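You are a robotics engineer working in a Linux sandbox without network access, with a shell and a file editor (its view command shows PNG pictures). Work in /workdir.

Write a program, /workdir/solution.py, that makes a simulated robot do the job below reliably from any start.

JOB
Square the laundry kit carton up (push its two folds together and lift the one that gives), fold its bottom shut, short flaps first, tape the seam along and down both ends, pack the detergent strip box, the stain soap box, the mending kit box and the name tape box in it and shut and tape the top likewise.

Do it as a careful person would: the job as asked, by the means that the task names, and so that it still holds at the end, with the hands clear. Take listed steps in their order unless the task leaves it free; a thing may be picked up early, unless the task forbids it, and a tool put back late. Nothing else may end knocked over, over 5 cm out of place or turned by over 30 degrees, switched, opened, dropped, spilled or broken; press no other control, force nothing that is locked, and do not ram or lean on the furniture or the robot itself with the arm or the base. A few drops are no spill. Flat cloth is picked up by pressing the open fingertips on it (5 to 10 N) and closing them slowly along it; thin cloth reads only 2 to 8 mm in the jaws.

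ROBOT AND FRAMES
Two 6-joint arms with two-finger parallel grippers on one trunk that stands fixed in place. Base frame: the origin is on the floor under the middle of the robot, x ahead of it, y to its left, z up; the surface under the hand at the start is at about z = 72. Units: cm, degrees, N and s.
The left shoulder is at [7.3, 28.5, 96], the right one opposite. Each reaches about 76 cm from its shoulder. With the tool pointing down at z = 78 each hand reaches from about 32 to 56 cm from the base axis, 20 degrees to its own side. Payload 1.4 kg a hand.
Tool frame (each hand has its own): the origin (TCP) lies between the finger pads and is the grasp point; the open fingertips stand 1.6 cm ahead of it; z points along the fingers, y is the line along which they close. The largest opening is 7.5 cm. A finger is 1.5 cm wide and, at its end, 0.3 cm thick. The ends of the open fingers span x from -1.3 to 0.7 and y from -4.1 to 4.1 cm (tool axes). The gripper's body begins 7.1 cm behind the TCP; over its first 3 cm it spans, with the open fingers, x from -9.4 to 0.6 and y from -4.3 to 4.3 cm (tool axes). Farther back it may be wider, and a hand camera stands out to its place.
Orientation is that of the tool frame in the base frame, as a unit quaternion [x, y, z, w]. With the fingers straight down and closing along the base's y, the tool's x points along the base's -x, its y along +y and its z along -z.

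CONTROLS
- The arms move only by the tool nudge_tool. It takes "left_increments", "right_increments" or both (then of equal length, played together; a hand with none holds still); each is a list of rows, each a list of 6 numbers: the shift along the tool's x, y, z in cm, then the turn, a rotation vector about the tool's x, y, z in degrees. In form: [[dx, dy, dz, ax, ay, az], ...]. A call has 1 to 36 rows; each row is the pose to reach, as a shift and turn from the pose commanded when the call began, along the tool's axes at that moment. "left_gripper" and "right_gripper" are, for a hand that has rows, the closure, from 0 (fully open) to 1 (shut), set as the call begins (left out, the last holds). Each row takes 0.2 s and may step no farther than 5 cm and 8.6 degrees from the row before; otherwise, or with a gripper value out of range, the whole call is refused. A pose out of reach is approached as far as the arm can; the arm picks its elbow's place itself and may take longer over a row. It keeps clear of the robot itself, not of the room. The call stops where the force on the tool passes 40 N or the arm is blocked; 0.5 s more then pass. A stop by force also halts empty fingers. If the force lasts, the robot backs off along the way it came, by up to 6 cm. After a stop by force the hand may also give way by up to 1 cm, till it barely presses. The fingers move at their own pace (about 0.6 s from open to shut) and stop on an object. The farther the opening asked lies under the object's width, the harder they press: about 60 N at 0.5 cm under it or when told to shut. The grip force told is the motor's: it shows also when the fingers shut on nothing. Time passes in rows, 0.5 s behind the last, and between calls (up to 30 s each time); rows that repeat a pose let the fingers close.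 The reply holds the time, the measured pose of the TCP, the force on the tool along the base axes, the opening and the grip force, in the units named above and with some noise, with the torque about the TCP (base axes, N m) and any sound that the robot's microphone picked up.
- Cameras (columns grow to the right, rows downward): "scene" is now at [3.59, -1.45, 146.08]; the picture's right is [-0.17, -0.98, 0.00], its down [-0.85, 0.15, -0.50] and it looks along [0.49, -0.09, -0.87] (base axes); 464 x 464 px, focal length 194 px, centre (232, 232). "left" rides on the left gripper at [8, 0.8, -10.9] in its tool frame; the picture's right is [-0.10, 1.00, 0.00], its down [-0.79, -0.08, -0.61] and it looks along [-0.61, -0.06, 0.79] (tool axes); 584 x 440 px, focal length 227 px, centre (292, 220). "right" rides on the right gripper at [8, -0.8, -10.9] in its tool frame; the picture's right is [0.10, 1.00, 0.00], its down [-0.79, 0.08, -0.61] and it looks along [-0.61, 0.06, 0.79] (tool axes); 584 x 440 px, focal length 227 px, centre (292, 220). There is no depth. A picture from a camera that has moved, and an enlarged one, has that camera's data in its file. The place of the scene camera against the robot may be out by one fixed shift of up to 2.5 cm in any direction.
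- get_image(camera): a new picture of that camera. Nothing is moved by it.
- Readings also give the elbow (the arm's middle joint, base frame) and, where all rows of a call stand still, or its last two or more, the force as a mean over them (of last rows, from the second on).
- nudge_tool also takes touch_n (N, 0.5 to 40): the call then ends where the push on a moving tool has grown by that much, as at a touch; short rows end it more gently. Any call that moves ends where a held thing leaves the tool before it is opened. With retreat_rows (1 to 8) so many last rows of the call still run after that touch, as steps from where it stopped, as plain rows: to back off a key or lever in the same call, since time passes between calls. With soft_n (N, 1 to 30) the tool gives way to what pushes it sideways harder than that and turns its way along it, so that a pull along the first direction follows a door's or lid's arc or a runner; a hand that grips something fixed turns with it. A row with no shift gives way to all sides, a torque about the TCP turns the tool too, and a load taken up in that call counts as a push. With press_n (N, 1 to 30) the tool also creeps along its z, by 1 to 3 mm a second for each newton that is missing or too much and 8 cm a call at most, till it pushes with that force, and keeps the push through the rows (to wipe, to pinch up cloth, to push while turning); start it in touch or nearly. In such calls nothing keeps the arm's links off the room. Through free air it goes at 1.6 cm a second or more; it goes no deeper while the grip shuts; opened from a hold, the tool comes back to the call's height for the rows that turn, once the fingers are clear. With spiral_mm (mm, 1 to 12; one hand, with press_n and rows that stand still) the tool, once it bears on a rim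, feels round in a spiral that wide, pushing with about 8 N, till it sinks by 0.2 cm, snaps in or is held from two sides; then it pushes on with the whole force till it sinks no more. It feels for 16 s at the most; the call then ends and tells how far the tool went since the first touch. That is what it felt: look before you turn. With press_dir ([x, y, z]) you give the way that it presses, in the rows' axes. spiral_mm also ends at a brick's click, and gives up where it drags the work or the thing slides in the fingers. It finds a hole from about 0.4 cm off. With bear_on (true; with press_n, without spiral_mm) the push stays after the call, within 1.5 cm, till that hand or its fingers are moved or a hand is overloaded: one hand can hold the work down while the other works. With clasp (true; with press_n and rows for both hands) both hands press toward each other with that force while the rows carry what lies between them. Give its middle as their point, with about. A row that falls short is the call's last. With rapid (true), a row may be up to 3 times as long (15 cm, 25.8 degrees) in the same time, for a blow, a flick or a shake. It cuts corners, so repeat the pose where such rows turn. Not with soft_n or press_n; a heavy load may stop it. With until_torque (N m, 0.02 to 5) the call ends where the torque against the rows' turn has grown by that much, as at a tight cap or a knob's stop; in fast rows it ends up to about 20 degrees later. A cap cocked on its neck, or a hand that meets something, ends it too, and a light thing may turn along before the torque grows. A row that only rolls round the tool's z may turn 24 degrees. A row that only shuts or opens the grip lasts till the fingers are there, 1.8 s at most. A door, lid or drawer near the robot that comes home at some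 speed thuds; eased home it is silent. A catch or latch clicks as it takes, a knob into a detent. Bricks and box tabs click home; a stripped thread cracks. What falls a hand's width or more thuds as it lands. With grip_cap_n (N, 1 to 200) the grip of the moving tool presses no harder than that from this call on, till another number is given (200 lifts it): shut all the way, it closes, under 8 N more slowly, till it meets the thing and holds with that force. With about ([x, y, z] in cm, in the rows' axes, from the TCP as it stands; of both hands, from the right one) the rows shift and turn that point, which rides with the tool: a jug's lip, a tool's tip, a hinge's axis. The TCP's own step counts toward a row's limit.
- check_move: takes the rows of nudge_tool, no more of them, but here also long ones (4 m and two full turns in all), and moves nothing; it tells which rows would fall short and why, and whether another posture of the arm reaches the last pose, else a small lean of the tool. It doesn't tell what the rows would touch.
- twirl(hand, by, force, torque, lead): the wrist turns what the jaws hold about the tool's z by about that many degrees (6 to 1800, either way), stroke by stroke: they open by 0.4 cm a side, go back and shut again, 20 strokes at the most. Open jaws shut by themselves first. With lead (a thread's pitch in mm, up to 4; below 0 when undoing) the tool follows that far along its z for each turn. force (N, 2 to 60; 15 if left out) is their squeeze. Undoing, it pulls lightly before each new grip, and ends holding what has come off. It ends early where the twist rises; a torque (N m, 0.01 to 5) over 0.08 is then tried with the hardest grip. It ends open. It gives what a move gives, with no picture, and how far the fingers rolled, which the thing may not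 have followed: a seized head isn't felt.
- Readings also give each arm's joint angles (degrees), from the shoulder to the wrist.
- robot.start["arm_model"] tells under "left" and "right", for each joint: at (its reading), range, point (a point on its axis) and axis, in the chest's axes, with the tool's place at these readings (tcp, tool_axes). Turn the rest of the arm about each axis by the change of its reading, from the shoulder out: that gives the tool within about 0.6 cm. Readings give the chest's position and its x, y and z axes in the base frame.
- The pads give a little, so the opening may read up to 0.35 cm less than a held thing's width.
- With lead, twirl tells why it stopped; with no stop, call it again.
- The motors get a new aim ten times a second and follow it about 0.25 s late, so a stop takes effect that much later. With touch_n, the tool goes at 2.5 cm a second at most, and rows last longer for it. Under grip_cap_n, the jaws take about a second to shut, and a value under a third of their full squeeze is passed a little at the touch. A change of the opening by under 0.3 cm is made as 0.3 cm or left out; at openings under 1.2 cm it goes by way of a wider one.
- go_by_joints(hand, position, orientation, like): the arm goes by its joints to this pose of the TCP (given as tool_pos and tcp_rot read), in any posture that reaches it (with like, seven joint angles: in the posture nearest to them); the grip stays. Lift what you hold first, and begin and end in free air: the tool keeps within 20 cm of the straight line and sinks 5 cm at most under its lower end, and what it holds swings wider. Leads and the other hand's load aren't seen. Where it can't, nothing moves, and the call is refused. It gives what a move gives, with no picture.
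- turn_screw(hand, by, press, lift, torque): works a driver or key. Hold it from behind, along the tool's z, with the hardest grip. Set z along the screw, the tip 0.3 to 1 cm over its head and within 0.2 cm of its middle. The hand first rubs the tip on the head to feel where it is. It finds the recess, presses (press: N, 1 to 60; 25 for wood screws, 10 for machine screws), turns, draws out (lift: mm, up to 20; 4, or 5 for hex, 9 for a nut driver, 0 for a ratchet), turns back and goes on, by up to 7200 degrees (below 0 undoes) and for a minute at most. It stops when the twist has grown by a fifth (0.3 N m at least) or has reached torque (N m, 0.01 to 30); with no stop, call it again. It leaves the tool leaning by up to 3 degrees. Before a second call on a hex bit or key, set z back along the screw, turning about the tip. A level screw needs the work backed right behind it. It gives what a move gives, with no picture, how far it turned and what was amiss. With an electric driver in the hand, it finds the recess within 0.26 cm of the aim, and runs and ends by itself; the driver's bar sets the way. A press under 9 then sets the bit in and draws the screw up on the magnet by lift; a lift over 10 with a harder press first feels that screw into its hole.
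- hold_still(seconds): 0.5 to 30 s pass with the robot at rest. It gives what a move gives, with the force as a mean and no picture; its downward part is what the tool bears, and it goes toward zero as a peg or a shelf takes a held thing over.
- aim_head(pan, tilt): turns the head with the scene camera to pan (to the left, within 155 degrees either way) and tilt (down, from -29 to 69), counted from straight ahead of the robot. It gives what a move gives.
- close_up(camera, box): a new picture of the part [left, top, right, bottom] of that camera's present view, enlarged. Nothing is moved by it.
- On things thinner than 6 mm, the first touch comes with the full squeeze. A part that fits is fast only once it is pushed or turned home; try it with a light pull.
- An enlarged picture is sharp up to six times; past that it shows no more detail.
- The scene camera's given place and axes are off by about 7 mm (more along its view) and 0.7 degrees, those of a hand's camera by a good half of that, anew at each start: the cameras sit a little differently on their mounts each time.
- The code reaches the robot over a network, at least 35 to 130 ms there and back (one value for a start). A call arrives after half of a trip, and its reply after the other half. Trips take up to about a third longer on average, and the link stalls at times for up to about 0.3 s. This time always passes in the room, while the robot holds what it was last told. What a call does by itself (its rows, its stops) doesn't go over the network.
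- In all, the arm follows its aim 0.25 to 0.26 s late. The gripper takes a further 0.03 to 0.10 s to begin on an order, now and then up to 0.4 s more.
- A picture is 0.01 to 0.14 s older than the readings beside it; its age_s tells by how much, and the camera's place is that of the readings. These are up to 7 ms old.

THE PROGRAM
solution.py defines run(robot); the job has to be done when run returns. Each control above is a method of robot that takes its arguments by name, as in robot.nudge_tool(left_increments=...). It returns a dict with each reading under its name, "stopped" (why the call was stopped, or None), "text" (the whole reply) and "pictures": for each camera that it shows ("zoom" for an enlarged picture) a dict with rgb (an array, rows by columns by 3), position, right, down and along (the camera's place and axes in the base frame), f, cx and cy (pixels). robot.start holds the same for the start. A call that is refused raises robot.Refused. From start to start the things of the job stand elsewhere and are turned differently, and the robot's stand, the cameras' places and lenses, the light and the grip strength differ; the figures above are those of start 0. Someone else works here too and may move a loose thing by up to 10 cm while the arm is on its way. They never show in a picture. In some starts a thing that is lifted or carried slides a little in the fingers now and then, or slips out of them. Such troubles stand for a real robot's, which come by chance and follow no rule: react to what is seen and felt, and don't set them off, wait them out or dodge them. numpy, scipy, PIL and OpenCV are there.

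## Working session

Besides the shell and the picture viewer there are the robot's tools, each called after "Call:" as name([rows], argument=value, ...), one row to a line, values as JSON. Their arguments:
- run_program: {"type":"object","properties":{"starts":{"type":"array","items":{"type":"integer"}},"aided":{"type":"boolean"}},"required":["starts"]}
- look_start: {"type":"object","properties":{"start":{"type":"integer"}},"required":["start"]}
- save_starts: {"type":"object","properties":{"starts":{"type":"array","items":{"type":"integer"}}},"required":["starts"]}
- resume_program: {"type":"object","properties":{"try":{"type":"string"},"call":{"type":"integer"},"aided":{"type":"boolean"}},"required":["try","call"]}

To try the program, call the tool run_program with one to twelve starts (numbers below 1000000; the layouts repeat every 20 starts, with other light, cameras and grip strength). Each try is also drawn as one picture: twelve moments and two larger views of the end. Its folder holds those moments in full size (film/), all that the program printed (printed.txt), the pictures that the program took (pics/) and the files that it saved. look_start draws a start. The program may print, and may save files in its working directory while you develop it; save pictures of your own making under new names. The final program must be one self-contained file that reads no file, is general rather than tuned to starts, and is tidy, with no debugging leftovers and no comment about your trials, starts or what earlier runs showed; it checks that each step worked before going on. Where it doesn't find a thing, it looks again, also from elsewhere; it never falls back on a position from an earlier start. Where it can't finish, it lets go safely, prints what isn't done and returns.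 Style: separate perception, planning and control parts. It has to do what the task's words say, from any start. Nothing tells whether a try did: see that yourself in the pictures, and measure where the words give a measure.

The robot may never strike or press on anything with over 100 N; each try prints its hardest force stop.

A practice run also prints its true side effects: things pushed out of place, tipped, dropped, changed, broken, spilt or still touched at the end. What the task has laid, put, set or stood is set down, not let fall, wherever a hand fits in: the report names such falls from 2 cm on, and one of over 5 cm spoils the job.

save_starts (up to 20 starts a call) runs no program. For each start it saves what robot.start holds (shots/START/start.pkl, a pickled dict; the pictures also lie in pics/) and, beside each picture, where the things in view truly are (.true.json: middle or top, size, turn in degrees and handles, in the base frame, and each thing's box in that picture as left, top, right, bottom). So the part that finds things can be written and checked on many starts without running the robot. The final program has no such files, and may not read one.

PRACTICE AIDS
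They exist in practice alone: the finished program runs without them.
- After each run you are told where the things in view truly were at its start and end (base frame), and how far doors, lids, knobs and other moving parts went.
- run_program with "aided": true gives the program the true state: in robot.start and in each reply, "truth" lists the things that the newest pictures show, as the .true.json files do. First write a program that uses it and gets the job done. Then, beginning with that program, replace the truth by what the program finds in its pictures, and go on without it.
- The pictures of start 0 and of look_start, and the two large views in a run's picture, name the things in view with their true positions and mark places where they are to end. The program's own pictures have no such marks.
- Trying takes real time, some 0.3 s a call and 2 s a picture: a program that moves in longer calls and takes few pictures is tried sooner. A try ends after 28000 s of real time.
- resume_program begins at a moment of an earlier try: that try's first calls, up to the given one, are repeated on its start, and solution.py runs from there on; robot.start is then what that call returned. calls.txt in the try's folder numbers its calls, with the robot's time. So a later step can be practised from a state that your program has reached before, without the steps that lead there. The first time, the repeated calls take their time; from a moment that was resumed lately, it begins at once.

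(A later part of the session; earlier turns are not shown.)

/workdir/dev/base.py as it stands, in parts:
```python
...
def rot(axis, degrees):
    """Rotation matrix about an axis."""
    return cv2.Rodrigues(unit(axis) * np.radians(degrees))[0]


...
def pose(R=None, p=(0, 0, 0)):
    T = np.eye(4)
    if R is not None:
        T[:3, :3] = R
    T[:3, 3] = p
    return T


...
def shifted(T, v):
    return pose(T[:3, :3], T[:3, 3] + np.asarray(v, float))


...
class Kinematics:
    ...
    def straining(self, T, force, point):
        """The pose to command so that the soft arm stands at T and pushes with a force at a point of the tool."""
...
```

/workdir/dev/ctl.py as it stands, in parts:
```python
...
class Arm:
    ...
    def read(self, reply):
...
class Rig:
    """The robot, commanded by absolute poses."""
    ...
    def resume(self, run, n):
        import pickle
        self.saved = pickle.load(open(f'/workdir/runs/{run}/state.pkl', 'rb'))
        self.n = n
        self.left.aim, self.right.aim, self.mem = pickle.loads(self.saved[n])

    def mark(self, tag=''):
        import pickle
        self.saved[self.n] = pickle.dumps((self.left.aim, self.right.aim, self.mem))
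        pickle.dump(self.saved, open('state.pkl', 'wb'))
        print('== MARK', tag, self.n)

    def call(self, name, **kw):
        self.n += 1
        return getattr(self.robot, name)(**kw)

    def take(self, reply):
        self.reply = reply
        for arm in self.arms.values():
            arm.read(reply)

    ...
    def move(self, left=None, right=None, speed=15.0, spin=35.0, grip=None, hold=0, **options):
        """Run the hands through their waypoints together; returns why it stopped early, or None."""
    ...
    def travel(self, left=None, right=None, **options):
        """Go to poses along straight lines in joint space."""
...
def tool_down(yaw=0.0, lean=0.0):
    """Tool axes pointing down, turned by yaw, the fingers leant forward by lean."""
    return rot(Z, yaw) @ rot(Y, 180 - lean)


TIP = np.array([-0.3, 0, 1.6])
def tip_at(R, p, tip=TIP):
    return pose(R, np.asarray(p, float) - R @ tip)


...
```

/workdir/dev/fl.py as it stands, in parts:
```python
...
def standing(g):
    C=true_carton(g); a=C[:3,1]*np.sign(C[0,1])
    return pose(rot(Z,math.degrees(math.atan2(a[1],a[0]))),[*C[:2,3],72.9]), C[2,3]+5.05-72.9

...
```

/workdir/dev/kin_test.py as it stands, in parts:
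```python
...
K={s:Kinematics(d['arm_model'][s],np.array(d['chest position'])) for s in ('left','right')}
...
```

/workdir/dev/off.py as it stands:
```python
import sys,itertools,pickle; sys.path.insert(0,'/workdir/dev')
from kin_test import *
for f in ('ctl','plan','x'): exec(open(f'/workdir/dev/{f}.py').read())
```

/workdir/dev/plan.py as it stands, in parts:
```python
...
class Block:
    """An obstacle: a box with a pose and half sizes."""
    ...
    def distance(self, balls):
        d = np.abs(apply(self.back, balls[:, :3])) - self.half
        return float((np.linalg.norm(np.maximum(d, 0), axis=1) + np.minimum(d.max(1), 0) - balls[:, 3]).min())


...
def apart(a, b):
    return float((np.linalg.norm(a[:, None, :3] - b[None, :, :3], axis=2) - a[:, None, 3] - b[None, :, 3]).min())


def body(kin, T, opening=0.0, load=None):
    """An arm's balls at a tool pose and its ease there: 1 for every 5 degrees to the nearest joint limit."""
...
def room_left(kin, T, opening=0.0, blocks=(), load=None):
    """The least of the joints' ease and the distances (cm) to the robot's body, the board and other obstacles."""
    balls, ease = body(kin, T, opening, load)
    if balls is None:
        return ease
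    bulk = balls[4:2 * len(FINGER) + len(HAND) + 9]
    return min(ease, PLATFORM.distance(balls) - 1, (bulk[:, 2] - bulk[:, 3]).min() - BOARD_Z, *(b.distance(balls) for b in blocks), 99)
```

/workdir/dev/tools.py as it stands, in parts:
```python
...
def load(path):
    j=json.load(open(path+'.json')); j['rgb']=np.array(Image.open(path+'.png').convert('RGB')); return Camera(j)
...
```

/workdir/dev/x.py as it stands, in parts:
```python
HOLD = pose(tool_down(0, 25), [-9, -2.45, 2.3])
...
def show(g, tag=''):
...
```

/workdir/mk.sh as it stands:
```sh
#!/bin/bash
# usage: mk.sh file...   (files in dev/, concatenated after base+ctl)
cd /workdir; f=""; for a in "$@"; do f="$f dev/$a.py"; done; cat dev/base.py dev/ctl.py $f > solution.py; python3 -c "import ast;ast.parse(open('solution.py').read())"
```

View /workdir/runs/043_start18/film.png

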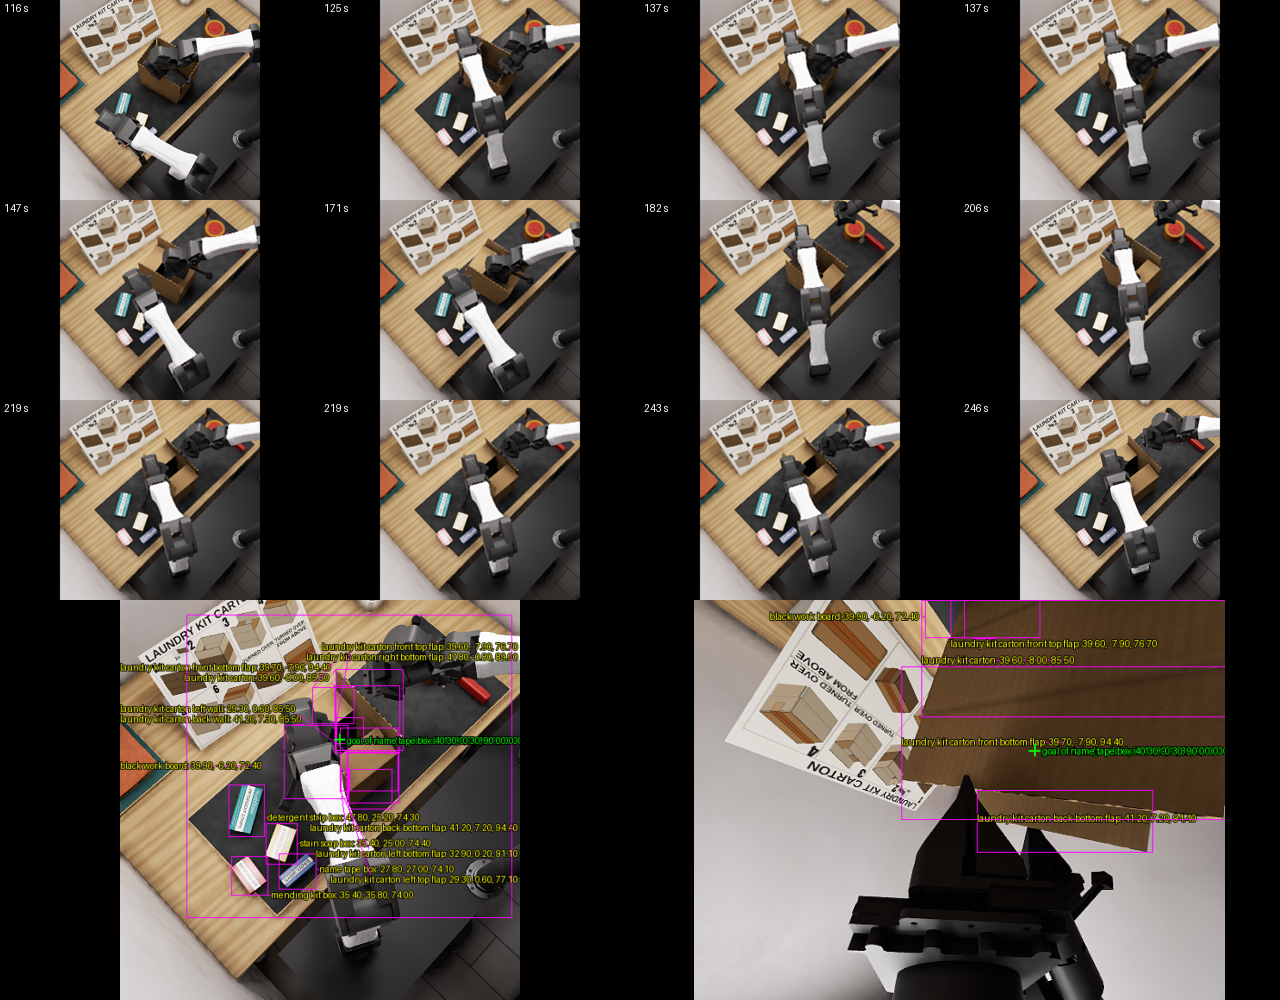

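View /workdir/start0/pics/000_scene.png

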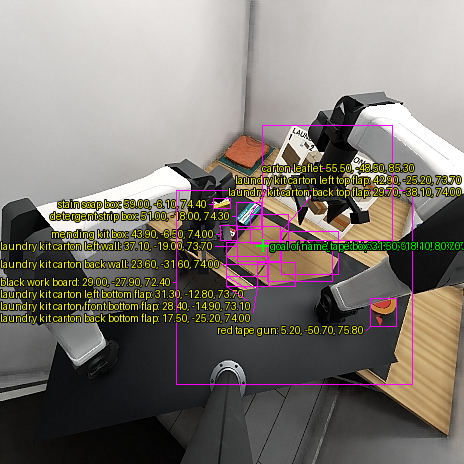

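```bash
cd /workdir; ls v pics | head -80; ls shots/18 shots/18/pics; python3 -c "
import json;d=json.load(open('shots/18/pics/000_scene.true.json'))
for t in (d if isinstance(d,list) else d.get('things',d)): print(t)" | cut -c1-420
```

```text
pics:

v:
a.png
all0.png
all1.png
m.png
shots/18:
pics
start.pkl

shots/18/pics:
000_left.json
000_left.png
000_left.true.json
000_right.json
000_right.png
000_right.true.json
000_scene.json
000_scene.png
000_scene.true.json
{'name': 'laundry kit carton', 'centre': [39.0, 2.3, 73.1], 'size': [22.0, 10.1, 0.4], 'yaw': -91.0, 'tilt': 0, 'foot_top_z': [72.9, 73.2]}
{'name': 'detergent strip box', 'centre': [47.8, 25.2, 74.3], 'size': [12.0, 5.5, 2.8], 'yaw': 122.0, 'tilt': 0, 'foot_top_z': [72.9, 75.7], 'box': [126, 214, 158, 274]}
{'name': 'laundry kit carton inside', 'top': [34.5, 2.4, 80.7], 'size': [20.8, 13.8], 'yaw': -91.0}
{'name': 'stain soap box', 'centre': [35.4, 24.9, 74.4], 'size': [8.5, 5.2, 3.0], 'yaw': 117.0, 'tilt': 0, 'foot_top_z': [72.9, 75.9], 'box': [169, 274, 200, 306]}
{'name': 'mending kit box', 'centre': [35.3, 35.8, 74.0], 'size': [8.0, 5.0, 2.2], 'yaw': 173.0, 'tilt': 0, 'foot_top_z': [72.9, 75.1], 'box': [129, 297, 171, 342]}
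{'name': 'name tape box', 'centre': [27.8, 27.0, 74.1], 'size': [9.0, 3.4, 2.4], 'yaw': -94.0, 'tilt': 0, 'foot_top_z': [72.9, 75.3], 'box': [184, 299, 219, 335]}
{'name': 'laundry kit carton left bottom flap', 'centre': [30.5, 5.9, 73.7], 'handles': [[27.5, 3.6, 73.8]], 'moves': 'turns', 'axis': [-0.01, -1.0, 0.03], 'pivot': [34.3, 5.9, 73.7], 'now': 0.0, 'shut_open': [90.0, 0.0], 'box': [230, 205, 301, 273]}
{'name': 'laundry kit carton front bottom flap', 'centre': [30.1, 2.4, 73.1], 'handles': [[27.1, 6.0, 73.1]], 'moves': 'turns', 'axis': [0.01, 1.0, 0.0], 'pivot': [33.9, 2.4, 73.1], 'now': 0.0, 'shut_open': [90.0, 0.0], 'box': [232, 205, 324, 275]}
{'name': 'laundry kit carton left wall', 'centre': [39.0, 5.8, 73.7], 'moves': 'turns', 'axis': [-1.0, 0.01, 0.0], 'pivot': [38.9, -1.7, 73.8], 'now': 2.0, 'shut_open': [90.0, 0.0], 'box': [204, 176, 277, 250]}
{'name': 'laundry kit carton back bottom flap', 'centre': [29.9, -12.6, 74.0], 'handles': [[26.8, -16.1, 74.0]], 'moves': 'turns', 'axis': [-0.01, -1.0, 0.0], 'pivot': [33.7, -12.6, 74.0], 'now': 0.0, 'shut_open': [90.0, 0.0], 'box': [280, 143, 370, 228]}
{'name': 'black work board', 'centre': [39.8, -6.2, 72.4], 'size': [88.0, 34.0, 0.9], 'yaw': -91.0, 'tilt': 0, 'foot_top_z': [72.0, 72.9], 'box': [77, 17, 438, 368]}
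{'name': 'laundry kit carton back wall', 'centre': [38.7, -12.7, 74.0], 'moves': 'turns', 'axis': [-1.0, 0.01, 0.0], 'pivot': [38.6, -23.7, 73.8], 'now': 178.0, 'shut_open': [90.0, 0.0], 'box': [246, 141, 346, 205]}
{'name': 'laundry kit carton left top flap', 'centre': [47.5, 5.7, 73.7], 'handles': [[50.5, 5.6, 73.7]], 'moves': 'turns', 'axis': [0.01, 1.0, -0.03], 'pivot': [43.7, 5.7, 73.7], 'now': 0.0, 'shut_open': [90.0, 0.0], 'box': [184, 154, 247, 216]}
{'name': 'laundry kit carton front top flap', 'centre': [47.8, 2.2, 73.1], 'handles': [[50.8, 2.1, 73.1]], 'moves': 'turns', 'axis': [-0.01, -1.0, 0.0], 'pivot': [44.0, 2.2, 73.1], 'now': 0.0, 'shut_open': [90.0, 0.0], 'box': [184, 153, 247, 190]}
{'name': 'laundry kit carton back top flap', 'centre': [47.6, -12.8, 74.0], 'handles': [[50.6, -12.9, 74.0]], 'moves': 'turns', 'axis': [0.01, 1.0, 0.0], 'pivot': [43.8, -12.8, 74.0], 'now': 0.0, 'shut_open': [90.0, 0.0], 'box': [224, 94, 293, 174]}
```

```bash
cd /workdir; cat dev/kin_test.py | head -20; cat > dev/s_short.py <<'E'
exec(open('/workdir/dev/off.py').read())
H=17.68
def blocks(S):
    return [Block(S@pose(p=[0,k*7.67,(H+7.7)/2]),[11.2,.2,(H+7.7)/2]) for k in (1,-1)]
for c,az in (((41,0),14),((37,0),14),((37,-10),20),((35,-17),40)):
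    S=pose(rot(Z,az),[*c,72.9]); B=blocks(S)
    C={}
    for k,side in ((1,'left'),(-1,'right')):
        C[k]=[]
        for yaw in range(-120,121,15):
          for lean in (0,8,16,24,32):
            for sl in (-10,0,10,20):
              for t in (-2,0,2,4):
                Rm=rot(Y,-sl)@tool_down(yaw,lean)
                T=S@tip_at(Rm,[k*(11.15-3.6),k*t,H-.4-4.8])
                r=room_left(K[side],T,0,B)
                if r<0.3: continue
                b,_=body(K[side],T)
                # clearance of the finger's upper part to the flap folded to 150 deg
                F=Block(S@pose(rot(Y,-k*150),[k*11.15,0,H-.4])@pose(p=[0,0,3.85]),[.18,7,3.85])
                W=Block(S@pose(p=[k*11.15,0,(H-.4)/2]),[.18,7.6,(H-.4)/2])
                r=min(r,F.distance(b[4:])+.6,W.distance(b))
                if r>0.3: C[k].append((r,yaw,lean,sl,t,b))
        C[k].sort(key=lambda x:-x[0])
    best=sorted(((min(a[0],b[0],apart(a[5],b[5])-1),a[:5],b[:5]) for a in C[1][:150] for b in C[-1][:150]),key=lambda x:-x[0])
    print(c,az,len(C[1]),len(C[-1]))
    for b in best[:4]: print('  ',round(b[0],2),np.round(b[1],1),np.round(b[2],1))
E
python3 dev/s_short.py
```

```text
import pickle,sys
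sys.path.insert(0,'/workdir/dev')
from base import *
np.set_printoptions(precision=2,suppress=True,linewidth=160)
d=pickle.load(open('/workdir/shots/1/start.pkl','rb'))
K={s:Kinematics(d['arm_model'][s],np.array(d['chest position'])) for s in ('left','right')}
if __name__=='__main__':
  rng=np.random.default_rng(0)
  for s in K:
    k=K[s]
    for i in range(6):
        q=np.array([rng.uniform(-60,60),rng.uniform(-20,60),rng.uniform(50,150),rng.uniform(-80,60),rng.uniform(20,160),rng.uniform(-110,110)])
        print(q,k.solve(k.forward(q))-q)
(41, 0) 14 109 138
   0.54 [  0.5 -90.    0.   10.    4. ] [ 0.8  0.   8.  10.   0. ]
   0.54 [  0.5 -90.    0.   10.    4. ] [ 0.8  0.   8.  10.   2. ]
   0.54 [  0.5 -90.    0.   10.    4. ] [ 0.6  0.   0.  20.  -2. ]
   0.54 [  0.5 -90.    0.   10.    4. ] [ 0.6  0.   0.  20.   0. ]
(37, 0) 14 123 138
   0.67 [  0.7 -90.    0.    0.    4. ] [  2.   0.  16. -10.   0.]
   0.67 [  0.7 -90.    0.    0.    4. ] [1.8 0.  8.  0.  0. ]
   0.67 [  0.7 -90.    0.    0.    4. ] [ 1.6  0.   0.  10.   0. ]
   0.67 [  0.7 -90.    0.    0.    4. ] [  1.6 -15.    8.    0.    0. ]
(37, -10) 20 64 138
   0.4 [   0.5 -105.     0.    10.     4. ] [ 0.4 90.   0.  10.   4. ]
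   0.37 [   0.5 -105.     0.    10.     4. ] [  0.4   0.   32.  -10.   -2. ]
   0.33 [   0.5 -105.     0.    10.     4. ] [ 0.3 15.   0.  20.   0. ]
   0.32 [   0.5 -105.     0.    10.     4. ] [  0.3  30.   32.  -10.    0. ]
(35, -17) 40 4 137
   0.31 [  0.3 -90.   24.   10.    2. ] [ 0.8  0.   8.  10.   0. ]
   0.31 [  0.3 -90.   24.   10.    2. ] [ 0.8  0.   8.  10.   2. ]
   0.31 [  0.3 -90.   24.   10.    2. ] [ 0.7 15.  16.   0.   2. ]
   0.31 [  0.3 -90.   24.   10.    2. ] [ 0.6  0.   0.  20.  -2. ]
```

```bash
cd /workdir; cat > dev/e18.py <<'E'
def run(robot):
    g=Rig(robot); R=g.right; L=g.left; g.VERBOSE=False
    g.resume('042_start18',35)
    S,H=standing(g)
    def tip(k,phi,r,up=0):
        lean=np.interp(phi,[0,90,140],[42,20,8]); s,c=math.sin(math.radians(phi)),math.cos(math.radians(phi))
        Rm=rot(Y,-10 if k>0 else 0)@tool_down(-85 if k>0 else 85,lean)
        return S@tip_at(Rm,[k*(11.15-r*s+.7*c),k*np.interp(phi,[80,120],[1,3]),H-.4+r*c+.5*s+up])
    def go(P,**k): g.move(left=[tip(1,*p) for p in P],right=[tip(-1,*p) for p in P],**k)
    for hold in (30,90,240):
        go([(70,5.5,4),(70,5.5),(90,5.5),(110,5.5),(130,5.8)],speed=5); show(g,'in')
        for i in range(hold//30): g.take(g.call('hold_still',seconds=30))
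        show(g,f'held {hold}')
        go([(110,5.8),(90,5.5),(70,5.5,4)],speed=8); show(g,'off')
        g.take(g.call('hold_still',seconds=30)); show(g,'later')
    g.mark('short')
E
./mk.sh plan x fl e18
```

```text
(no output)
```

Call:
resume_program(try="042_start18", call=35, aided=true)

```text
start 18: the program ran to its end; ended at 609 s after 21 calls; force stops 0; side effects: lk carton right bottom is still touched; picture: runs/044_start18/film.png
truly, at the start (base frame, cm): laundry kit carton middle [39.0, 2.3, 73.1], turned -91.0 degrees; detergent strip box middle [47.8, 25.2, 74.3], turned 122.0 degrees; laundry kit carton inside top [34.5, 2.4, 80.7], turned -91.0 degrees; stain soap box middle [35.4, 24.9, 74.4], turned 117.0 degrees; mending kit box middle [35.3, 35.8, 74.0], turned 173.0 degrees; name tape box middle [27.8, 27.0, 74.1], turned -94.0 degrees; laundry kit carton left bottom flap middle [30.5, 5.9, 73.7], turned to 0.0 degrees (shut 90.0, open 0.0); laundry kit carton front bottom flap middle [30.1, 2.4, 73.1], turned to 0.0 degrees (shut 90.0, open 0.0); laundry kit carton left wall middle [39.0, 5.8, 73.7], turned to 2.0 degrees (shut 90.0, open 0.0); laundry kit carton back bottom flap middle [29.9, -12.6, 74.0], turned to 0.0 degrees (shut 90.0, open 0.0); black work board middle [39.8, -6.2, 72.4], turned -91.0 degrees; laundry kit carton back wall middle [38.7, -12.7, 74.0], turned to 178.0 degrees (shut 90.0, open 0.0); laundry kit carton left top flap middle [47.5, 5.7, 73.7], turned to 0.0 degrees (shut 90.0, open 0.0); laundry kit carton front top flap middle [47.8, 2.2, 73.1], turned to 0.0 degrees (shut 90.0, open 0.0); laundry kit carton back top flap middle [47.6, -12.8, 74.0], turned to 0.0 degrees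 (shut 90.0, open 0.0)
truly, at the end (base frame, cm): laundry kit carton middle [42.6, -7.2, 85.5], turned 13.0 degrees; detergent strip box middle [47.8, 25.2, 74.3], turned 122.0 degrees; stain soap box middle [35.3, 25.0, 74.4], turned 117.0 degrees; mending kit box middle [35.3, 35.8, 74.0], turned 173.0 degrees; name tape box middle [27.8, 27.0, 74.1], turned -94.0 degrees; laundry kit carton right bottom flap middle [48.3, 2.1, 90.6], turned to 84.1 degrees (shut 90.0, open 0.0); laundry kit carton left bottom flap middle [33.8, -1.5, 91.5], turned to 70.1 degrees (shut 90.0, open 0.0); laundry kit carton back bottom flap middle [39.8, 7.8, 94.4], turned to 1.0 degrees (shut 90.0, open 0.0); laundry kit carton front bottom flap middle [42.6, -7.2, 94.4], turned to 0.1 degrees (shut 90.0, open 0.0); laundry kit carton back wall middle [39.7, 7.9, 85.5], turned to 92.5 degrees (shut 90.0, open 0.0); laundry kit carton left wall middle [30.3, -2.2, 85.5], turned to 87.5 degrees (shut 90.0, open 0.0); laundry kit carton back top flap middle [39.8, 7.8, 76.7], turned to 1.2 degrees (shut 90.0, open 0.0); laundry kit carton left top flap middle [30.4, -2.2, 77.1], turned to 1.3 degrees (shut 90.0, open 0.0); laundry kit carton front top flap middle [42.6, -7.2, 76.7], turned to 1.1 degrees (shut 90.0, open 0.0); black work board middle [39.8, -6.2, 72.4], turned -91.0 degrees; carton leaflet middle [76.2, 0.4, 85.3], turned -97.0 degrees
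truly, parts that move: laundry kit carton left bottom flap turns from 90 (shut) to 0 (open) degrees: 0 at the start, 0 to 82.7 on the way, 70.1 at the end; laundry kit carton front bottom flap turns from 90 (shut) to 0 (open) degrees: 0 at the start, 0 to 0.1 on the way, 0.1 at the end; laundry kit carton left wall turns from 90 (shut) to 0 (open) degrees: 2 at the start, 2 to 88.4 on the way, 87.5 at the end; laundry kit carton back bottom flap turns from 90 (shut) to 0 (open) degrees: 0 at the start, 0 to 1.2 on the way, 1 at the end; laundry kit carton back wall turns from 90 (shut) to 0 (open) degrees: 178 at the start, 91.6 to 178 on the way, 92.5 at the end; laundry kit carton left top flap turns from 90 (shut) to 0 (open) degrees: 0 at the start, 0 to 1.4 on the way, 1.3 at the end; laundry kit carton front top flap turns from 90 (shut) to 0 (open) degrees: 0 at the start, 0 to 1.2 on the way, 1.1 at the end; laundry kit carton back top flap turns from 90 (shut) to 0 (open) degrees: 0 at the start, 0 to 1.4 on the way, 1.2 at the end
r=[0.0, 0.0, 0.0] F=[-0.3, 0.0, 0.0] w=0.0 R p=[36.0, -2.9, 92.6] e=[0.26, 1.66, 4.26] r=[12.9, 0.6, 0.1] F=[0.3, -0.1, 0.8] w=0.0 | left hand out of reach, approached as far as the arm can: row 1 (row 1: the arm would meet the other arm; short by 1.0 cm and 0.0 degrees) | stops so far: 2, the hardest at 40 N
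>> in C[41.2  0.3 85.5] ex[ 0. -0. -1.] ey[-0.98 -0.21 -0.  ] Lb=82 Lw=88 Rb=78 FL [-0.3  0.   0. ] FR [ 0.3 -0.1  0.8]
>> held 90 C[41.2  0.2 85.5] ex[ 0. -0. -1.] ey[-0.98 -0.2  -0.  ] Lb=83 Lw=88 Rb=78 FL [-0.6 -0.3  0. ] FR [ 1.2 -0.2  0.9]
#44 t=299.4 L p=[46.4, 3.9, 92.0] e=[0.0, 0.0, 0.0] r=[0.0, 0.0, 0.0] F=[0.2, 0.0, 0.2] w=0.0 R p=[35.9, -3.5, 93.4] e=[0.56, -0.5, -4.42] r=[-0.1, 0.9, -0.4] F=[0.0, -0.1, -0.1] w=0.0 | left hand out of reach, approached as far as the arm can: row 2 (row 2: the arm would meet the other arm; short by 0.6 cm and 1.0 degrees) | the right forearm leant on something, up to 9 N:  | stops so far: 2, the hardest at 40 N
>> off C[41.2  0.2 85.5] ex[ 0. -0. -1.] ey[-0.98 -0.2  -0.  ] Lb=76 Lw=87 Rb=90 FL [0.2 0.  0.2] FR [ 0.  -0.1 -0.1]
>> later C[41.2  0.2 85.5] ex[ 0. -0. -1.] ey[-0.98 -0.21  0.  ] Lb=74 Lw=87 Rb=91 FL [0.8 0.5 1.1] FR [-0.1  0.6 -0.4]
#46 t=331.9 L p=[46.0, 3.7, 96.2] e=[0.0, 0.0, 0.0] r=[0.0, 0.0, 0.0] F=[1.4, -0.8, 0.6] w=0.0 R p=[36.2, -3.2, 93.7] e=[0.48, 1.34, 5.33] r=[14.8, 1.9, -0.4] F=[-0.3, 0.0, 0.6] w=0.0 | left hand out of reach, approached as far as the arm can: row 6 (row 6: the arm would meet the other arm; short by 1.1 cm and 1.0 degrees) | the left forearm leant on something, up to 4 N:  | stops so far: 2, the hardest at 40 N
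>> in C[41.2  0.2 85.5] ex[ 0. -0. -1.] ey[-0.98 -0.21  0.  ] Lb=74 Lw=87 Rb=87 FL [ 1.4 -0.8  0.6] FR [-0.3  0.   0.6]
>> held 240 C[41.2  0.3 85.5] ex[ 0. -0. -1.] ey[-0.98 -0.21 -0.  ] Lb=73 Lw=88 Rb=83 FL [ 0.1 -0.5  0.8] FR [-0.2 -0.3 -0.3]
#55 t=578.2 L p=[45.6, 4.2, 92.9] e=[0.0, 0.0, 0.0] r=[0.0, 0.0, 0.0] F=[1.0, 0.0, -0.1] w=0.0 R p=[37.0, -3.0, 95.0] e=[1.62, -0.05, -2.91] r=[4.1, -0.1, -0.1] F=[-1.4, 0.1, -0.1] w=0.0 | left hand out of reach, approached as far as the arm can: row 3 (row 3: the arm would meet the other arm; short by 1.0 cm and 1.0 degrees) | stops so far: 2, the hardest at 40 N
>> off C[41.2  0.3 85.5] ex[ 0. -0. -1.] ey[-0.98 -0.21 -0.  ] Lb=70 Lw=88 Rb=83 FL [ 1.   0.  -0.1] FR [-1.4  0.1 -0.1]
>> later C[41.2  0.3 85.5] ex[ 0. -0. -1.] ey[-0.98 -0.21  0.  ] Lb=70 Lw=88 Rb=84 FL [-0.9  1.   1.5] FR [-0.1 -0.8 -0.2]
== MARK short 56
```

```bash
cd /workdir; head -8 runs/044_start18/printed.txt | cut -c1-520
```

```text
#36 t=143.5 L p=[46.5, 3.6, 93.3] e=[0.0, 0.0, 0.0] r=[0.0, 0.0, 0.0] F=[0.7, -0.6, 0.0] w=0.0 R p=[35.7, -2.7, 93.6] e=[0.0, 0.0, 0.0] r=[0.0, 0.0, 0.0] F=[-0.1, 0.8, 0.2] w=0.0 | stops so far: 2, the hardest at 40 N | STOP stopped in row 13 (left hand): the arm was blocked (arm near the other arm); the commanded pose is now the measured one
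>> in C[41.1  0.3 85.5] ex[ 0. -0. -1.] ey[-0.98 -0.21 -0.  ] Lb=73 Lw=88 Rb=78 FL [ 0.7 -0.6  0. ] FR [-0.1  0.8  0.2]
>> held 30 C[41.1  0.3 85.5] ex[ 0. -0. -1.] ey[-0.98 -0.21 -0.  ] Lb=73 Lw=88 Rb=78 FL [ 0.6  0.  -0.1] FR [0.7 0.4 0.4]
#38 t=175.0 L p=[46.4, 3.7, 93.3] e=[0.0, 0.0, 0.0] r=[0.0, 0.0, 0.0] F=[-1.1, 0.1, -1.3] w=0.0 R p=[35.9, -2.9, 92.6] e=[0.58, 0.08, -5.22] r=[-1.3, -1.2, -0.0] F=[-1.0, -0.2, 1.5] w=0.0 | left hand out of reach, approached as far as the arm can: row 1 (row 1: the arm would meet the other arm; short by 0.9 cm and 2.0 degrees) | stops so far: 2, the hardest at 40 N
>> off C[41.2  0.3 85.5] ex[ 0. -0. -1.] ey[-0.98 -0.21 -0.  ] Lb=82 Lw=88 Rb=78 FL [-1.1  0.1 -1.3] FR [-1.  -0.2  1.5]
>> later C[41.2  0.3 85.5] ex[ 0. -0. -1.] ey[-0.98 -0.21 -0.  ] Lb=82 Lw=88 Rb=78 FL [-0.2 -0.2 -0.6] FR [-0.2  0.9  0.5]
#40 t=206.5 L p=[46.5, 3.6, 93.3] e=[0.0, 0.0, 0.0] r=[0.0, 0.0, 0.0] F=[-0.3, 0.0, 0.0] w=0.0 R p=[36.0, -2.9, 92.6] e=[0.26, 1.66, 4.26] r=[12.9, 0.6, 0.1] F=[0.3, -0.1, 0.8] w=0.0 | left hand out of reach, approached as far as the arm can: row 1 (row 1: the arm would meet the other arm; short by 1.0 cm and 0.0 degrees) | stops so far: 2, the hardest at 40 N
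>> in C[41.2  0.3 85.5] ex[ 0. -0. -1.] ey[-0.98 -0.21 -0.  ] Lb=82 Lw=88 Rb=78 FL [-0.3  0.   0. ] FR [ 0.3 -0.1  0.8]
```

```bash
cd /workdir; sed -i 's/lean=np.interp(phi,\[0,90,140\],\[42,20,8\])/lean=np.interp(phi,[0,90,140],[42,27,20])/; s/Rm=rot(Y,-10 if k>0 else 0)@tool_down(-85 if k>0 else 85,lean)/Rm=tool_down(-75 if k>0 else 75,lean)/' dev/e18.py; sed -i 's/for hold in (30,90,240)/for hold in (30,180)/' dev/e18.py; ./mk.sh plan x fl e18
```

```text
(no output)
```

Call:
resume_program(try="042_start18", call=35, aided=true)

```text
start 18: the program ran to its end; ended at 428 s after 13 calls; force stops 0; side effects: none; picture: runs/045_start18/film.png
truly, at the start (base frame, cm): laundry kit carton middle [39.0, 2.3, 73.1], turned -91.0 degrees; detergent strip box middle [47.8, 25.2, 74.3], turned 122.0 degrees; laundry kit carton inside top [34.5, 2.4, 80.7], turned -91.0 degrees; stain soap box middle [35.4, 24.9, 74.4], turned 117.0 degrees; mending kit box middle [35.3, 35.8, 74.0], turned 173.0 degrees; name tape box middle [27.8, 27.0, 74.1], turned -94.0 degrees; laundry kit carton left bottom flap middle [30.5, 5.9, 73.7], turned to 0.0 degrees (shut 90.0, open 0.0); laundry kit carton front bottom flap middle [30.1, 2.4, 73.1], turned to 0.0 degrees (shut 90.0, open 0.0); laundry kit carton left wall middle [39.0, 5.8, 73.7], turned to 2.0 degrees (shut 90.0, open 0.0); laundry kit carton back bottom flap middle [29.9, -12.6, 74.0], turned to 0.0 degrees (shut 90.0, open 0.0); black work board middle [39.8, -6.2, 72.4], turned -91.0 degrees; laundry kit carton back wall middle [38.7, -12.7, 74.0], turned to 178.0 degrees (shut 90.0, open 0.0); laundry kit carton left top flap middle [47.5, 5.7, 73.7], turned to 0.0 degrees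 (shut 90.0, open 0.0); laundry kit carton front top flap middle [47.8, 2.2, 73.1], turned to 0.0 degrees (shut 90.0, open 0.0); laundry kit carton back top flap middle [47.6, -12.8, 74.0], turned to 0.0 degrees (shut 90.0, open 0.0)
truly, at the end (base frame, cm): laundry kit carton middle [42.4, -6.9, 85.5], turned 13.0 degrees; detergent strip box middle [47.8, 25.2, 74.3], turned 122.0 degrees; laundry kit carton inside top [40.7, 0.5, 90.0], turned 13.0 degrees; stain soap box middle [35.3, 25.0, 74.4], turned 117.0 degrees; mending kit box middle [35.3, 35.8, 74.0], turned 173.0 degrees; name tape box middle [27.8, 27.0, 74.1], turned -94.0 degrees; laundry kit carton left bottom flap middle [33.7, -1.2, 91.4], turned to 72.0 degrees (shut 90.0, open 0.0); laundry kit carton right bottom flap middle [48.2, 2.5, 91.0], turned to 78.2 degrees (shut 90.0, open 0.0); laundry kit carton front bottom flap middle [42.4, -6.9, 94.4], turned to 0.1 degrees (shut 90.0, open 0.0); laundry kit carton back bottom flap middle [39.6, 8.2, 94.4], turned to -0.4 degrees (shut 90.0, open 0.0); laundry kit carton left wall middle [30.1, -1.9, 85.5], turned to 87.5 degrees (shut 90.0, open 0.0); laundry kit carton back wall middle [39.6, 8.2, 85.5], turned to 92.5 degrees (shut 90.0, open 0.0); laundry kit carton left top flap middle [30.2, -1.9, 77.1], turned to 1.3 degrees (shut 90.0, open 0.0); laundry kit carton back top flap middle [39.6, 8.1, 76.7], turned to 1.7 degrees (shut 90.0, open 0.0); laundry kit carton front top flap middle [42.4, -6.9, 76.7], turned to 0.6 degrees (shut 90.0, open 0.0); black work board middle [39.8, -6.2, 72.4], turned -91.0 degrees
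truly, parts that move: laundry kit carton left bottom flap turns from 90 (shut) to 0 (open) degrees: 0 at the start, 0 to 119.8 on the way, 72 at the end; laundry kit carton front bottom flap turns from 90 (shut) to 0 (open) degrees: 0 at the start, 0 to 0.1 on the way, 0.1 at the end; laundry kit carton left wall turns from 90 (shut) to 0 (open) degrees: 2 at the start, 2 to 88.4 on the way, 87.5 at the end; laundry kit carton back bottom flap turns from 90 (shut) to 0 (open) degrees: 0 at the start, -0.4 to 1.2 on the way, -0.4 at the end; laundry kit carton back wall turns from 90 (shut) to 0 (open) degrees: 178 at the start, 91.6 to 178 on the way, 92.5 at the end; laundry kit carton left top flap turns from 90 (shut) to 0 (open) degrees: 0 at the start, 0 to 1.4 on the way, 1.3 at the end; laundry kit carton front top flap turns from 90 (shut) to 0 (open) degrees: 0 at the start, 0 to 1.2 on the way, 0.6 at the end; laundry kit carton back top flap turns from 90 (shut) to 0 (open) degrees: 0 at the start, 0 to 1.7 on the way, 1.7 at the end
>> in C[41.1  0.3 85.5] ex[ 0. -0. -1.] ey[-0.98 -0.21  0.  ] Lb=119 Lw=88 Rb=124 FL [-1.5 -0.5  1.4] FR [-0.2  0.1  1.8]
>> held 30 C[41.1  0.3 85.5] ex[ 0. -0. -1.] ey[-0.98 -0.21  0.  ] Lb=120 Lw=88 Rb=124 FL [-0.7 -0.8  2.5] FR [-0.5 -0.1  1.6]
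>> off C[41.1  0.4 85.5] ex[ 0. -0. -1.] ey[-0.98 -0.21  0.  ] Bt=2 Lb=72 Lw=88 Rb=78 FL [-0.3 -0.7 -2. ] FR [-0.8  0.2 -0.7]
>> later C[41.1  0.4 85.5] ex[ 0. -0. -1.] ey[-0.98 -0.21  0.  ] Bt=2 Lb=72 Lw=88 Rb=78 FL [0.  0.  0.3] FR [0.1 0.7 0.4]
>> in C[41.1  0.4 85.5] ex[ 0. -0. -1.] ey[-0.98 -0.21  0.  ] Bt=2 Lb=120 Lw=88 Rb=124 FL [-1.9  0.   2.3] FR [ 0.1 -0.4  2. ]
>> held 180 C[41.   0.5 85.5] ex[ 0. -0. -1.] ey[-0.98 -0.21 -0.  ] Bt=2 Lb=120 Lw=87 Rb=126 FL [-0.5 -0.3  1.2] FR [ 0.8 -0.3  1.1]
>> off C[41.   0.6 85.5] ex[ 0. -0. -1.] ey[-0.98 -0.21 -0.  ] Bt=2 Lb=72 Lw=88 Rb=78 FL [-0.7 -0.3 -0.9] FR [-0.6  0.  -0.8]
>> later C[41.   0.6 85.5] ex[ 0. -0. -1.] ey[-0.98 -0.21 -0.  ] Bt=2 Lb=72 Lw=88 Rb=78 FL [-1.1 -1.1  0. ] FR [-1.  -0.3  0. ]
== MARK short 48
```

```bash
cd /workdir; grep -n "gun" runs/015_start14/solution.py | tail -12 | cut -c1-260; sed -n '/^def run/,$p' runs/015_start14/solution.py | cut -c1-240 | head -24; python3 - <<'E'
import json,glob
for f in glob.glob('/workdir/shots/18/pics/*.true.json')+glob.glob('/workdir/shots/14/pics/*.true.json'):
    d=json.load(open(f))
    for t in (d if isinstance(d,list) else d.get('things',d)):
        if 'gun' in t['name']: print(f[-30:],t)
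E
```

```text
332:def gun_at(p, d, theta, hold=HOLD):
371:    P=lambda x,z,th: gun_at([x,-9,73.7+1.25+z],d,th)
def run(robot):
    g=Rig(robot); R=g.right; L=g.left
    np.set_printoptions(precision=1,suppress=True)
    b=things(g)['black work board']; B=pose(rot(Z,b['yaw']+90),[*b['centre'][:2],72.9])
    G=B@pose(None,[3.55,-32.25,0])
    T=G@HOLD
    
    g.travel(right=shifted(T,[0,0,10]),left=look_pose(L,np.array([45,14,88.]),[45,-9,80]),grip={'right':0.3})
    g.move(right=T,speed=6,hold=3)
    g.move(right=T,grip={'right':1},hold=4)
    g.move(right=shifted(T,[0,0,14]),speed=8,hold=1)
    g.VERBOSE=True
    d=-X
    P=lambda x,z,th: gun_at([x,-9,73.7+1.25+z],d,th)
    for th in (30,45,60,90,120): print(th,R.kin.solve(P(50,0,th)),R.kin.solve(P(34,0,th)))
    g.travel(right=P(50,10,60),hold=3)
    def sh(n):
        c=g.shot(n,'left'); print([ (t['name'],t['centre'],t['yaw'],t['tilt']) for t in c.truth if 'tape' in t['name'] and 'box' not in t['name'] and 'yaw' in t])
    sh('a0')
    g.move(right=P(50,-3,60),speed=2,touch_n=8)
    z=(R.aim[2,3]-P(50,0,60)[2,3]); print('z',z)
    sh('a1')
    g.move(right=P(50,z-.5,60),hold=3)
    g.move(right=P(46,z-.5,60),speed=3,hold=2)
ts/14/pics/000_scene.true.json {'name': 'red tape gun', 'centre': [41.4, -38.0, 75.8], 'size': [30.7, 12.5, 5.8], 'yaw': 0.0, 'tilt': 0, 'foot_top_z': [72.9, 78.7], 'handles': [[32.0, -39.7, 75.8]], 'box': [320, 49, 402, 134]}
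ts/14/pics/000_right.true.json {'name': 'red tape gun', 'centre': [41.4, -38.0, 75.8], 'size': [30.7, 12.5, 5.8], 'yaw': 0.0, 'tilt': 0, 'foot_top_z': [72.9, 78.7], 'handles': [[32.0, -39.7, 75.8]], 'box': [0, 78, 123, 275]}
ots/14/pics/000_left.true.json {'name': 'red tape gun', 'centre': [41.4, -38.0, 75.8], 'size': [30.7, 12.5, 5.8], 'yaw': 0.0, 'tilt': 0, 'foot_top_z': [72.9, 78.7], 'handles': [[32.0, -39.7, 75.8]], 'box': [0, 214, 26, 270]}
```

```bash
cd /workdir; cat >> dev/fl.py <<'E'

def shut_short(g,S,H):
    h0=H-.4
    # (A, height over the hinge, t, lean)
    far=[(13.5,12,0,42),(13.5,5.7,0,42),(11.8,5.6,0,42),(9.6,5.3,.5,38),(7.6,3.4,1.5,28),(7.0,.8,3,16),(7.6,-2,3.7,7),(8.2,-4.7,4,2)]
    near=[(15,12,0,16),(15,5.7,0,16),(13,5.6,0,16),(10,5.3,0,16),(7.6,3.4,0,16),(7.0,.8,0,14),(7.6,-2,0,12),(8.2,-4.7,0,10)]
    lp=lambda A,h,t,lean: S@tip_at(rot(Y,-12)@tool_down(-88,lean),[A,t,h0+h])
    rp=lambda A,h,t,lean: S@tip_at(tool_down(0,lean),[-A,t,h0+h])
    g.travel(left=lp(*far[0]),right=rp(*near[0]),grip={'left':1,'right':1})
    for a,b in ((1,4),(4,6),(6,7),(7,8)):
        g.move(left=[lp(*p) for p in far[a:b]],right=[rp(*p) for p in near[a:b]],speed=5,hold=1); show(g,str(b))
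    g.move(left=[lp(*p) for p in (far[6],far[5],(7.5,6,1,30),(8,11,4,42))],right=[rp(*p) for p in (near[6],near[5],(8,6,0,16),(9,11,-1,20))],speed=8); show(g,'off')
    g.mark('short')

def shut_long(g,S,H):
    def tip(k,phi,r,up=0):
        s,c=math.sin(math.radians(phi)),math.cos(math.radians(phi))
        return S@tip_at(tool_down(-k*70,48),[0,k*(7.67-r*s+.8*c),H+r*c+.7*s+up])
    def go(P,**k): return g.move(left=[tip(1,*p) for p in P],right=[tip(-1,*p) for p in P],**k)
    go([(-25,6,7),(-25,6)])
    for P in ([(0,5.5),(20,5.5),(45,5.3)],[(70,5),(88,5)],[(100,5)],[(112,5)]):
        go(P,speed=4,hold=1); show(g,str(P[-1]))
    go([(80,5),(50,5.5),(30,6,3),(0,6,7)],speed=8); show(g,'off')
    g.mark('long')

def fetch_gun(g,B):
    T=B@pose(None,[3.55,-32.25,0])@HOLD
    g.travel(right=shifted(T,[0,0,12]),grip={'right':0.3})
    g.move(right=T,speed=6,hold=3)
    g.move(right=T,grip={'right':1},hold=4)
    g.move(right=shifted(T,[0,0,20]),speed=8,hold=1); print('gun',g.right.width)
    g.mark('gun')
E
cat > dev/e19.py <<'E'
def run(robot):
    g=Rig(robot); R=g.right; L=g.left; g.VERBOSE=False
    g.resume('041_start18',28)
    S,H=standing(g)
    shut_short(g,S,H)
    S,_=standing(g)
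    shut_long(g,S,H)
    S,_=standing(g)
    hp=lambda z,f=0: L.kin.straining(S@pose(tool_down(-25,45),[0,0,0])@pose(p=[0,0,0]),[0,0,0],TIP) if 0 else L.kin.straining(S@tip_at(tool_down(-25,45),[-6.5,0,H+z]),-f*Z,TIP)
    g.move(left=hp(9),right=S@pose(tool_down(30,35),[-3,-25,30]),grip={'left':0})
    g.move(left=[hp(2),hp(.5,8)],speed=4,hold=1); show(g,'8')
    g.move(left=hp(.5,18),speed=4,hold=1); show(g,'18')
    g.mark('held')
    fetch_gun(g,pose(rot(Z,-1),[39.8,-6.2,72.9])); show(g,'gun')
E
./mk.sh plan x fl e19
```

```text
(no output)
```

Call:
resume_program(try="041_start18", call=28, aided=true)

```text
start 18: the program ran to its end; ended at 161 s after 19 calls; force stops 0; side effects: lk gun is still touched; lk carton left bottom is still touched; picture: runs/046_start18/film.png
truly, at the start (base frame, cm): laundry kit carton middle [39.0, 2.3, 73.1], turned -91.0 degrees; detergent strip box middle [47.8, 25.2, 74.3], turned 122.0 degrees; laundry kit carton inside top [34.5, 2.4, 80.7], turned -91.0 degrees; stain soap box middle [35.4, 24.9, 74.4], turned 117.0 degrees; mending kit box middle [35.3, 35.8, 74.0], turned 173.0 degrees; name tape box middle [27.8, 27.0, 74.1], turned -94.0 degrees; laundry kit carton left bottom flap middle [30.5, 5.9, 73.7], turned to 0.0 degrees (shut 90.0, open 0.0); laundry kit carton front bottom flap middle [30.1, 2.4, 73.1], turned to 0.0 degrees (shut 90.0, open 0.0); laundry kit carton left wall middle [39.0, 5.8, 73.7], turned to 2.0 degrees (shut 90.0, open 0.0); laundry kit carton back bottom flap middle [29.9, -12.6, 74.0], turned to 0.0 degrees (shut 90.0, open 0.0); black work board middle [39.8, -6.2, 72.4], turned -91.0 degrees; laundry kit carton back wall middle [38.7, -12.7,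 74.0], turned to 178.0 degrees (shut 90.0, open 0.0); laundry kit carton left top flap middle [47.5, 5.7, 73.7], turned to 0.0 degrees (shut 90.0, open 0.0); laundry kit carton front top flap middle [47.8, 2.2, 73.1], turned to 0.0 degrees (shut 90.0, open 0.0); laundry kit carton back top flap middle [47.6, -12.8, 74.0], turned to 0.0 degrees (shut 90.0, open 0.0)
truly, at the end (base frame, cm): laundry kit carton middle [33.9, -13.8, 90.4], turned -3.0 degrees; detergent strip box middle [47.8, 25.2, 74.3], turned 122.0 degrees; stain soap box middle [35.3, 25.0, 74.4], turned 117.0 degrees; mending kit box middle [35.3, 35.8, 74.0], turned 173.0 degrees; name tape box middle [27.8, 27.0, 74.1], turned -94.0 degrees; laundry kit carton left bottom flap middle [26.9, -5.5, 90.0], turned to 113.7 degrees (shut 90.0, open 0.0); red tape gun middle [37.5, -38.9, 94.6], turned -3.0 degrees; laundry kit carton back wall middle [36.2, 1.1, 87.5], turned to 92.8 degrees (shut 90.0, open 0.0); laundry kit carton left wall middle [24.3, -5.8, 86.1], turned to 87.2 degrees (shut 90.0, open 0.0); laundry kit carton back bottom flap middle [34.1, 3.1, 95.9], turned to -1.1 degrees (shut 90.0, open 0.0); laundry kit carton back top flap middle [38.3, -1.0, 79.2], turned to 3.4 degrees (shut 90.0, open 0.0); laundry kit carton front bottom flap middle [31.8, -12.0, 98.8], turned to -1.4 degrees (shut 90.0, open 0.0); laundry kit carton left top flap middle [26.4, -7.6, 78.1], turned to 1.2 degrees (shut 90.0, open 0.0); laundry kit carton front top flap middle [36.1, -15.7, 81.9], turned to 1.0 degrees (shut 90.0, open 0.0); laundry kit carton right wall middle [45.9, -6.9, 91.8], turned to 87.2 degrees (shut 90.0, open 0.0); laundry kit carton right bottom flap middle [43.2, -5.1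, 99.6], turned to 9.7 degrees (shut 90.0, open 0.0)
truly, parts that move: laundry kit carton left bottom flap turns from 90 (shut) to 0 (open) degrees: 0 at the start, 0 to 113.7 on the way, 113.7 at the end; laundry kit carton front bottom flap turns from 90 (shut) to 0 (open) degrees: 0 at the start, -1.4 to 1.3 on the way, -1.4 at the end; laundry kit carton left wall turns from 90 (shut) to 0 (open) degrees: 2 at the start, 2 to 109.1 on the way, 87.2 at the end; laundry kit carton back bottom flap turns from 90 (shut) to 0 (open) degrees: 0 at the start, -11.2 to 1.2 on the way, -1.1 at the end; laundry kit carton back wall turns from 90 (shut) to 0 (open) degrees: 178 at the start, 70.9 to 178 on the way, 92.8 at the end; laundry kit carton left top flap turns from 90 (shut) to 0 (open) degrees: 0 at the start, 0 to 1.4 on the way, 1.2 at the end; laundry kit carton front top flap turns from 90 (shut) to 0 (open) degrees: 0 at the start, 0 to 9.5 on the way, 1 at the end; laundry kit carton back top flap turns from 90 (shut) to 0 (open) degrees: 0 at the start, -16 to 4.3 on the way, 3.4 at the end
 2, the hardest at 40 N
>> 7 C[41.1  0.5 85.5] ex[-0.  0. -1.] ey[-0.97 -0.25  0.  ] Bt=2 Lb=28 Lw=92 Rb=26 Rw=92 FL [1.4 0.8 3.1] FR [-4.3 -0.9  3.7]
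#33 t=127.3 L p=[50.2, 4.3, 95.4] e=[0.0, 0.0, 0.0] r=[0.0, 0.0, 0.0] F=[0.5, 0.4, 3.9] w=0.0 R p=[30.4, -2.3, 93.5] e=[-2.13, -0.79, 6.53] r=[1.0, 1.0, 0.6] F=[-5.0, -2.1, 2.5] w=0.0 | left hand out of reach, approached as far as the arm can: row 1 (row 1: the arm would meet the other arm; short by 0.8 cm and 2.0 degrees) | stops so far: 2, the hardest at 40 N
>> 8 C[41.1  0.5 85.5] ex[-0.  0. -1.] ey[-0.97 -0.25  0.  ] Bt=2 Lb=29 Lw=92 Rb=27 Rw=92 FL [0.5 0.4 3.9] FR [-5.  -2.1  2.5]
#34 t=128.1 L p=[50.2, 4.3, 95.5] e=[0.0, 0.0, 0.0] r=[0.0, 0.0, 0.0] F=[0.7, 0.6, 3.8] w=0.0 R p=[30.4, -2.3, 93.5] e=[0.0, 0.0, 0.0] r=[0.0, 0.0, 0.0] F=[-5.5, -1.9, 2.5] w=0.0 | left hand out of reach, approached as far as the arm can: row 1 (row 1: the arm would meet the other arm; short by 1.3 cm and 4.0 degrees) | right hand out of reach, approached as far as the arm can: row 1 (row 1: the arm would meet the other arm; short by 0.6 cm and 0.0 degrees) | stops so far: 2, the hardest at 40 N
>> off C[41.1  0.5 85.5] ex[-0.  0. -1.] ey[-0.97 -0.25  0.  ] Bt=2 Lb=29 Lw=92 Rb=27 Rw=92 FL [0.7 0.6 3.8] FR [-5.5 -1.9  2.5]
== MARK short 34
>> (45, 5.3) C[45.8  3.5 85.5] ex[-0.    0.01 -1.  ] ey[-0.82 -0.58 -0.  ] Ft=2 Lb=14 Lw=99 Rb=11 Rw=99 FL [-8.2 14.7 10.3] FR [  1.6 -20.2  13.9]
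>> (88, 5) C[48.2  3.8 85.5] ex[-0.    0.01 -1.  ] ey[-0.68 -0.73 -0.  ] Bt=-9 Ft=4 Lb=14 Lw=106 Rb=10 Rw=106 FL [-13.3  19.5  19.1] FR [  5.7 -23.5  18.4]
>> (100, 5) C[48.7  3.5 85.4] ex[-0.  0. -1.] ey[-0.67 -0.74 -0.  ] Bb=-2 Bt=-13 Ft=8 Lb=14 Lw=107 Rb=10 Rw=107 FL [-15.4  17.8  18.1] FR [  3.4 -26.2  21.5]
>> (112, 5) C[49.2  3.5 85.4] ex[-0.  0. -1.] ey[-0.65 -0.76 -0.  ] Bb=-2 Bt=-16 Ft=10 Lb=13 Lw=109 Rb=10 Rw=109 FL [-14.7  16.   17.1] FR [  4.3 -21.4  19.8]
>> off C[42.8 -2.6 85.5] ex[ 0. -0. -1.] ey[-0.89 -0.45 -0.  ] Lb=13 Lw=87 Rb=10 Rw=87 FL [ 0.2 -0.3 -0.5] FR [-1.5 -0.4 -0.9]
== MARK long 40
>> 8 C[40.  -3.8 86.9] ex[ 0.12  0.05 -0.99] ey[-0.89 -0.44 -0.13] Bb=-11 Bt=4 Lb=96 Lw=87 Rb=10 Rw=87 FL [ 0.8 -0.3  9.3] FR [-1.3  1.2 -1. ]
>> 18 C[33.8 -7.1 89.2] ex[ 0.2  -0.29 -0.94] ey[-0.93  0.26 -0.28] Bt=4 Lb=113 Lw=87 Rb=10 Rw=87 FL [0.8 0.1 2.3] FR [-1.7 -0.9 -1. ]
== MARK held 43
gun 2.19
== MARK gun 47
>> gun C[35.  -6.4 89. ] ex[ 0.24 -0.22 -0.95] ey[-0.96  0.07 -0.26] Bt=3 Lb=114 Lw=87 Rw=87 FL [1.3 0.3 2.4] FR [ 0.1  0.6 -5.2]
```

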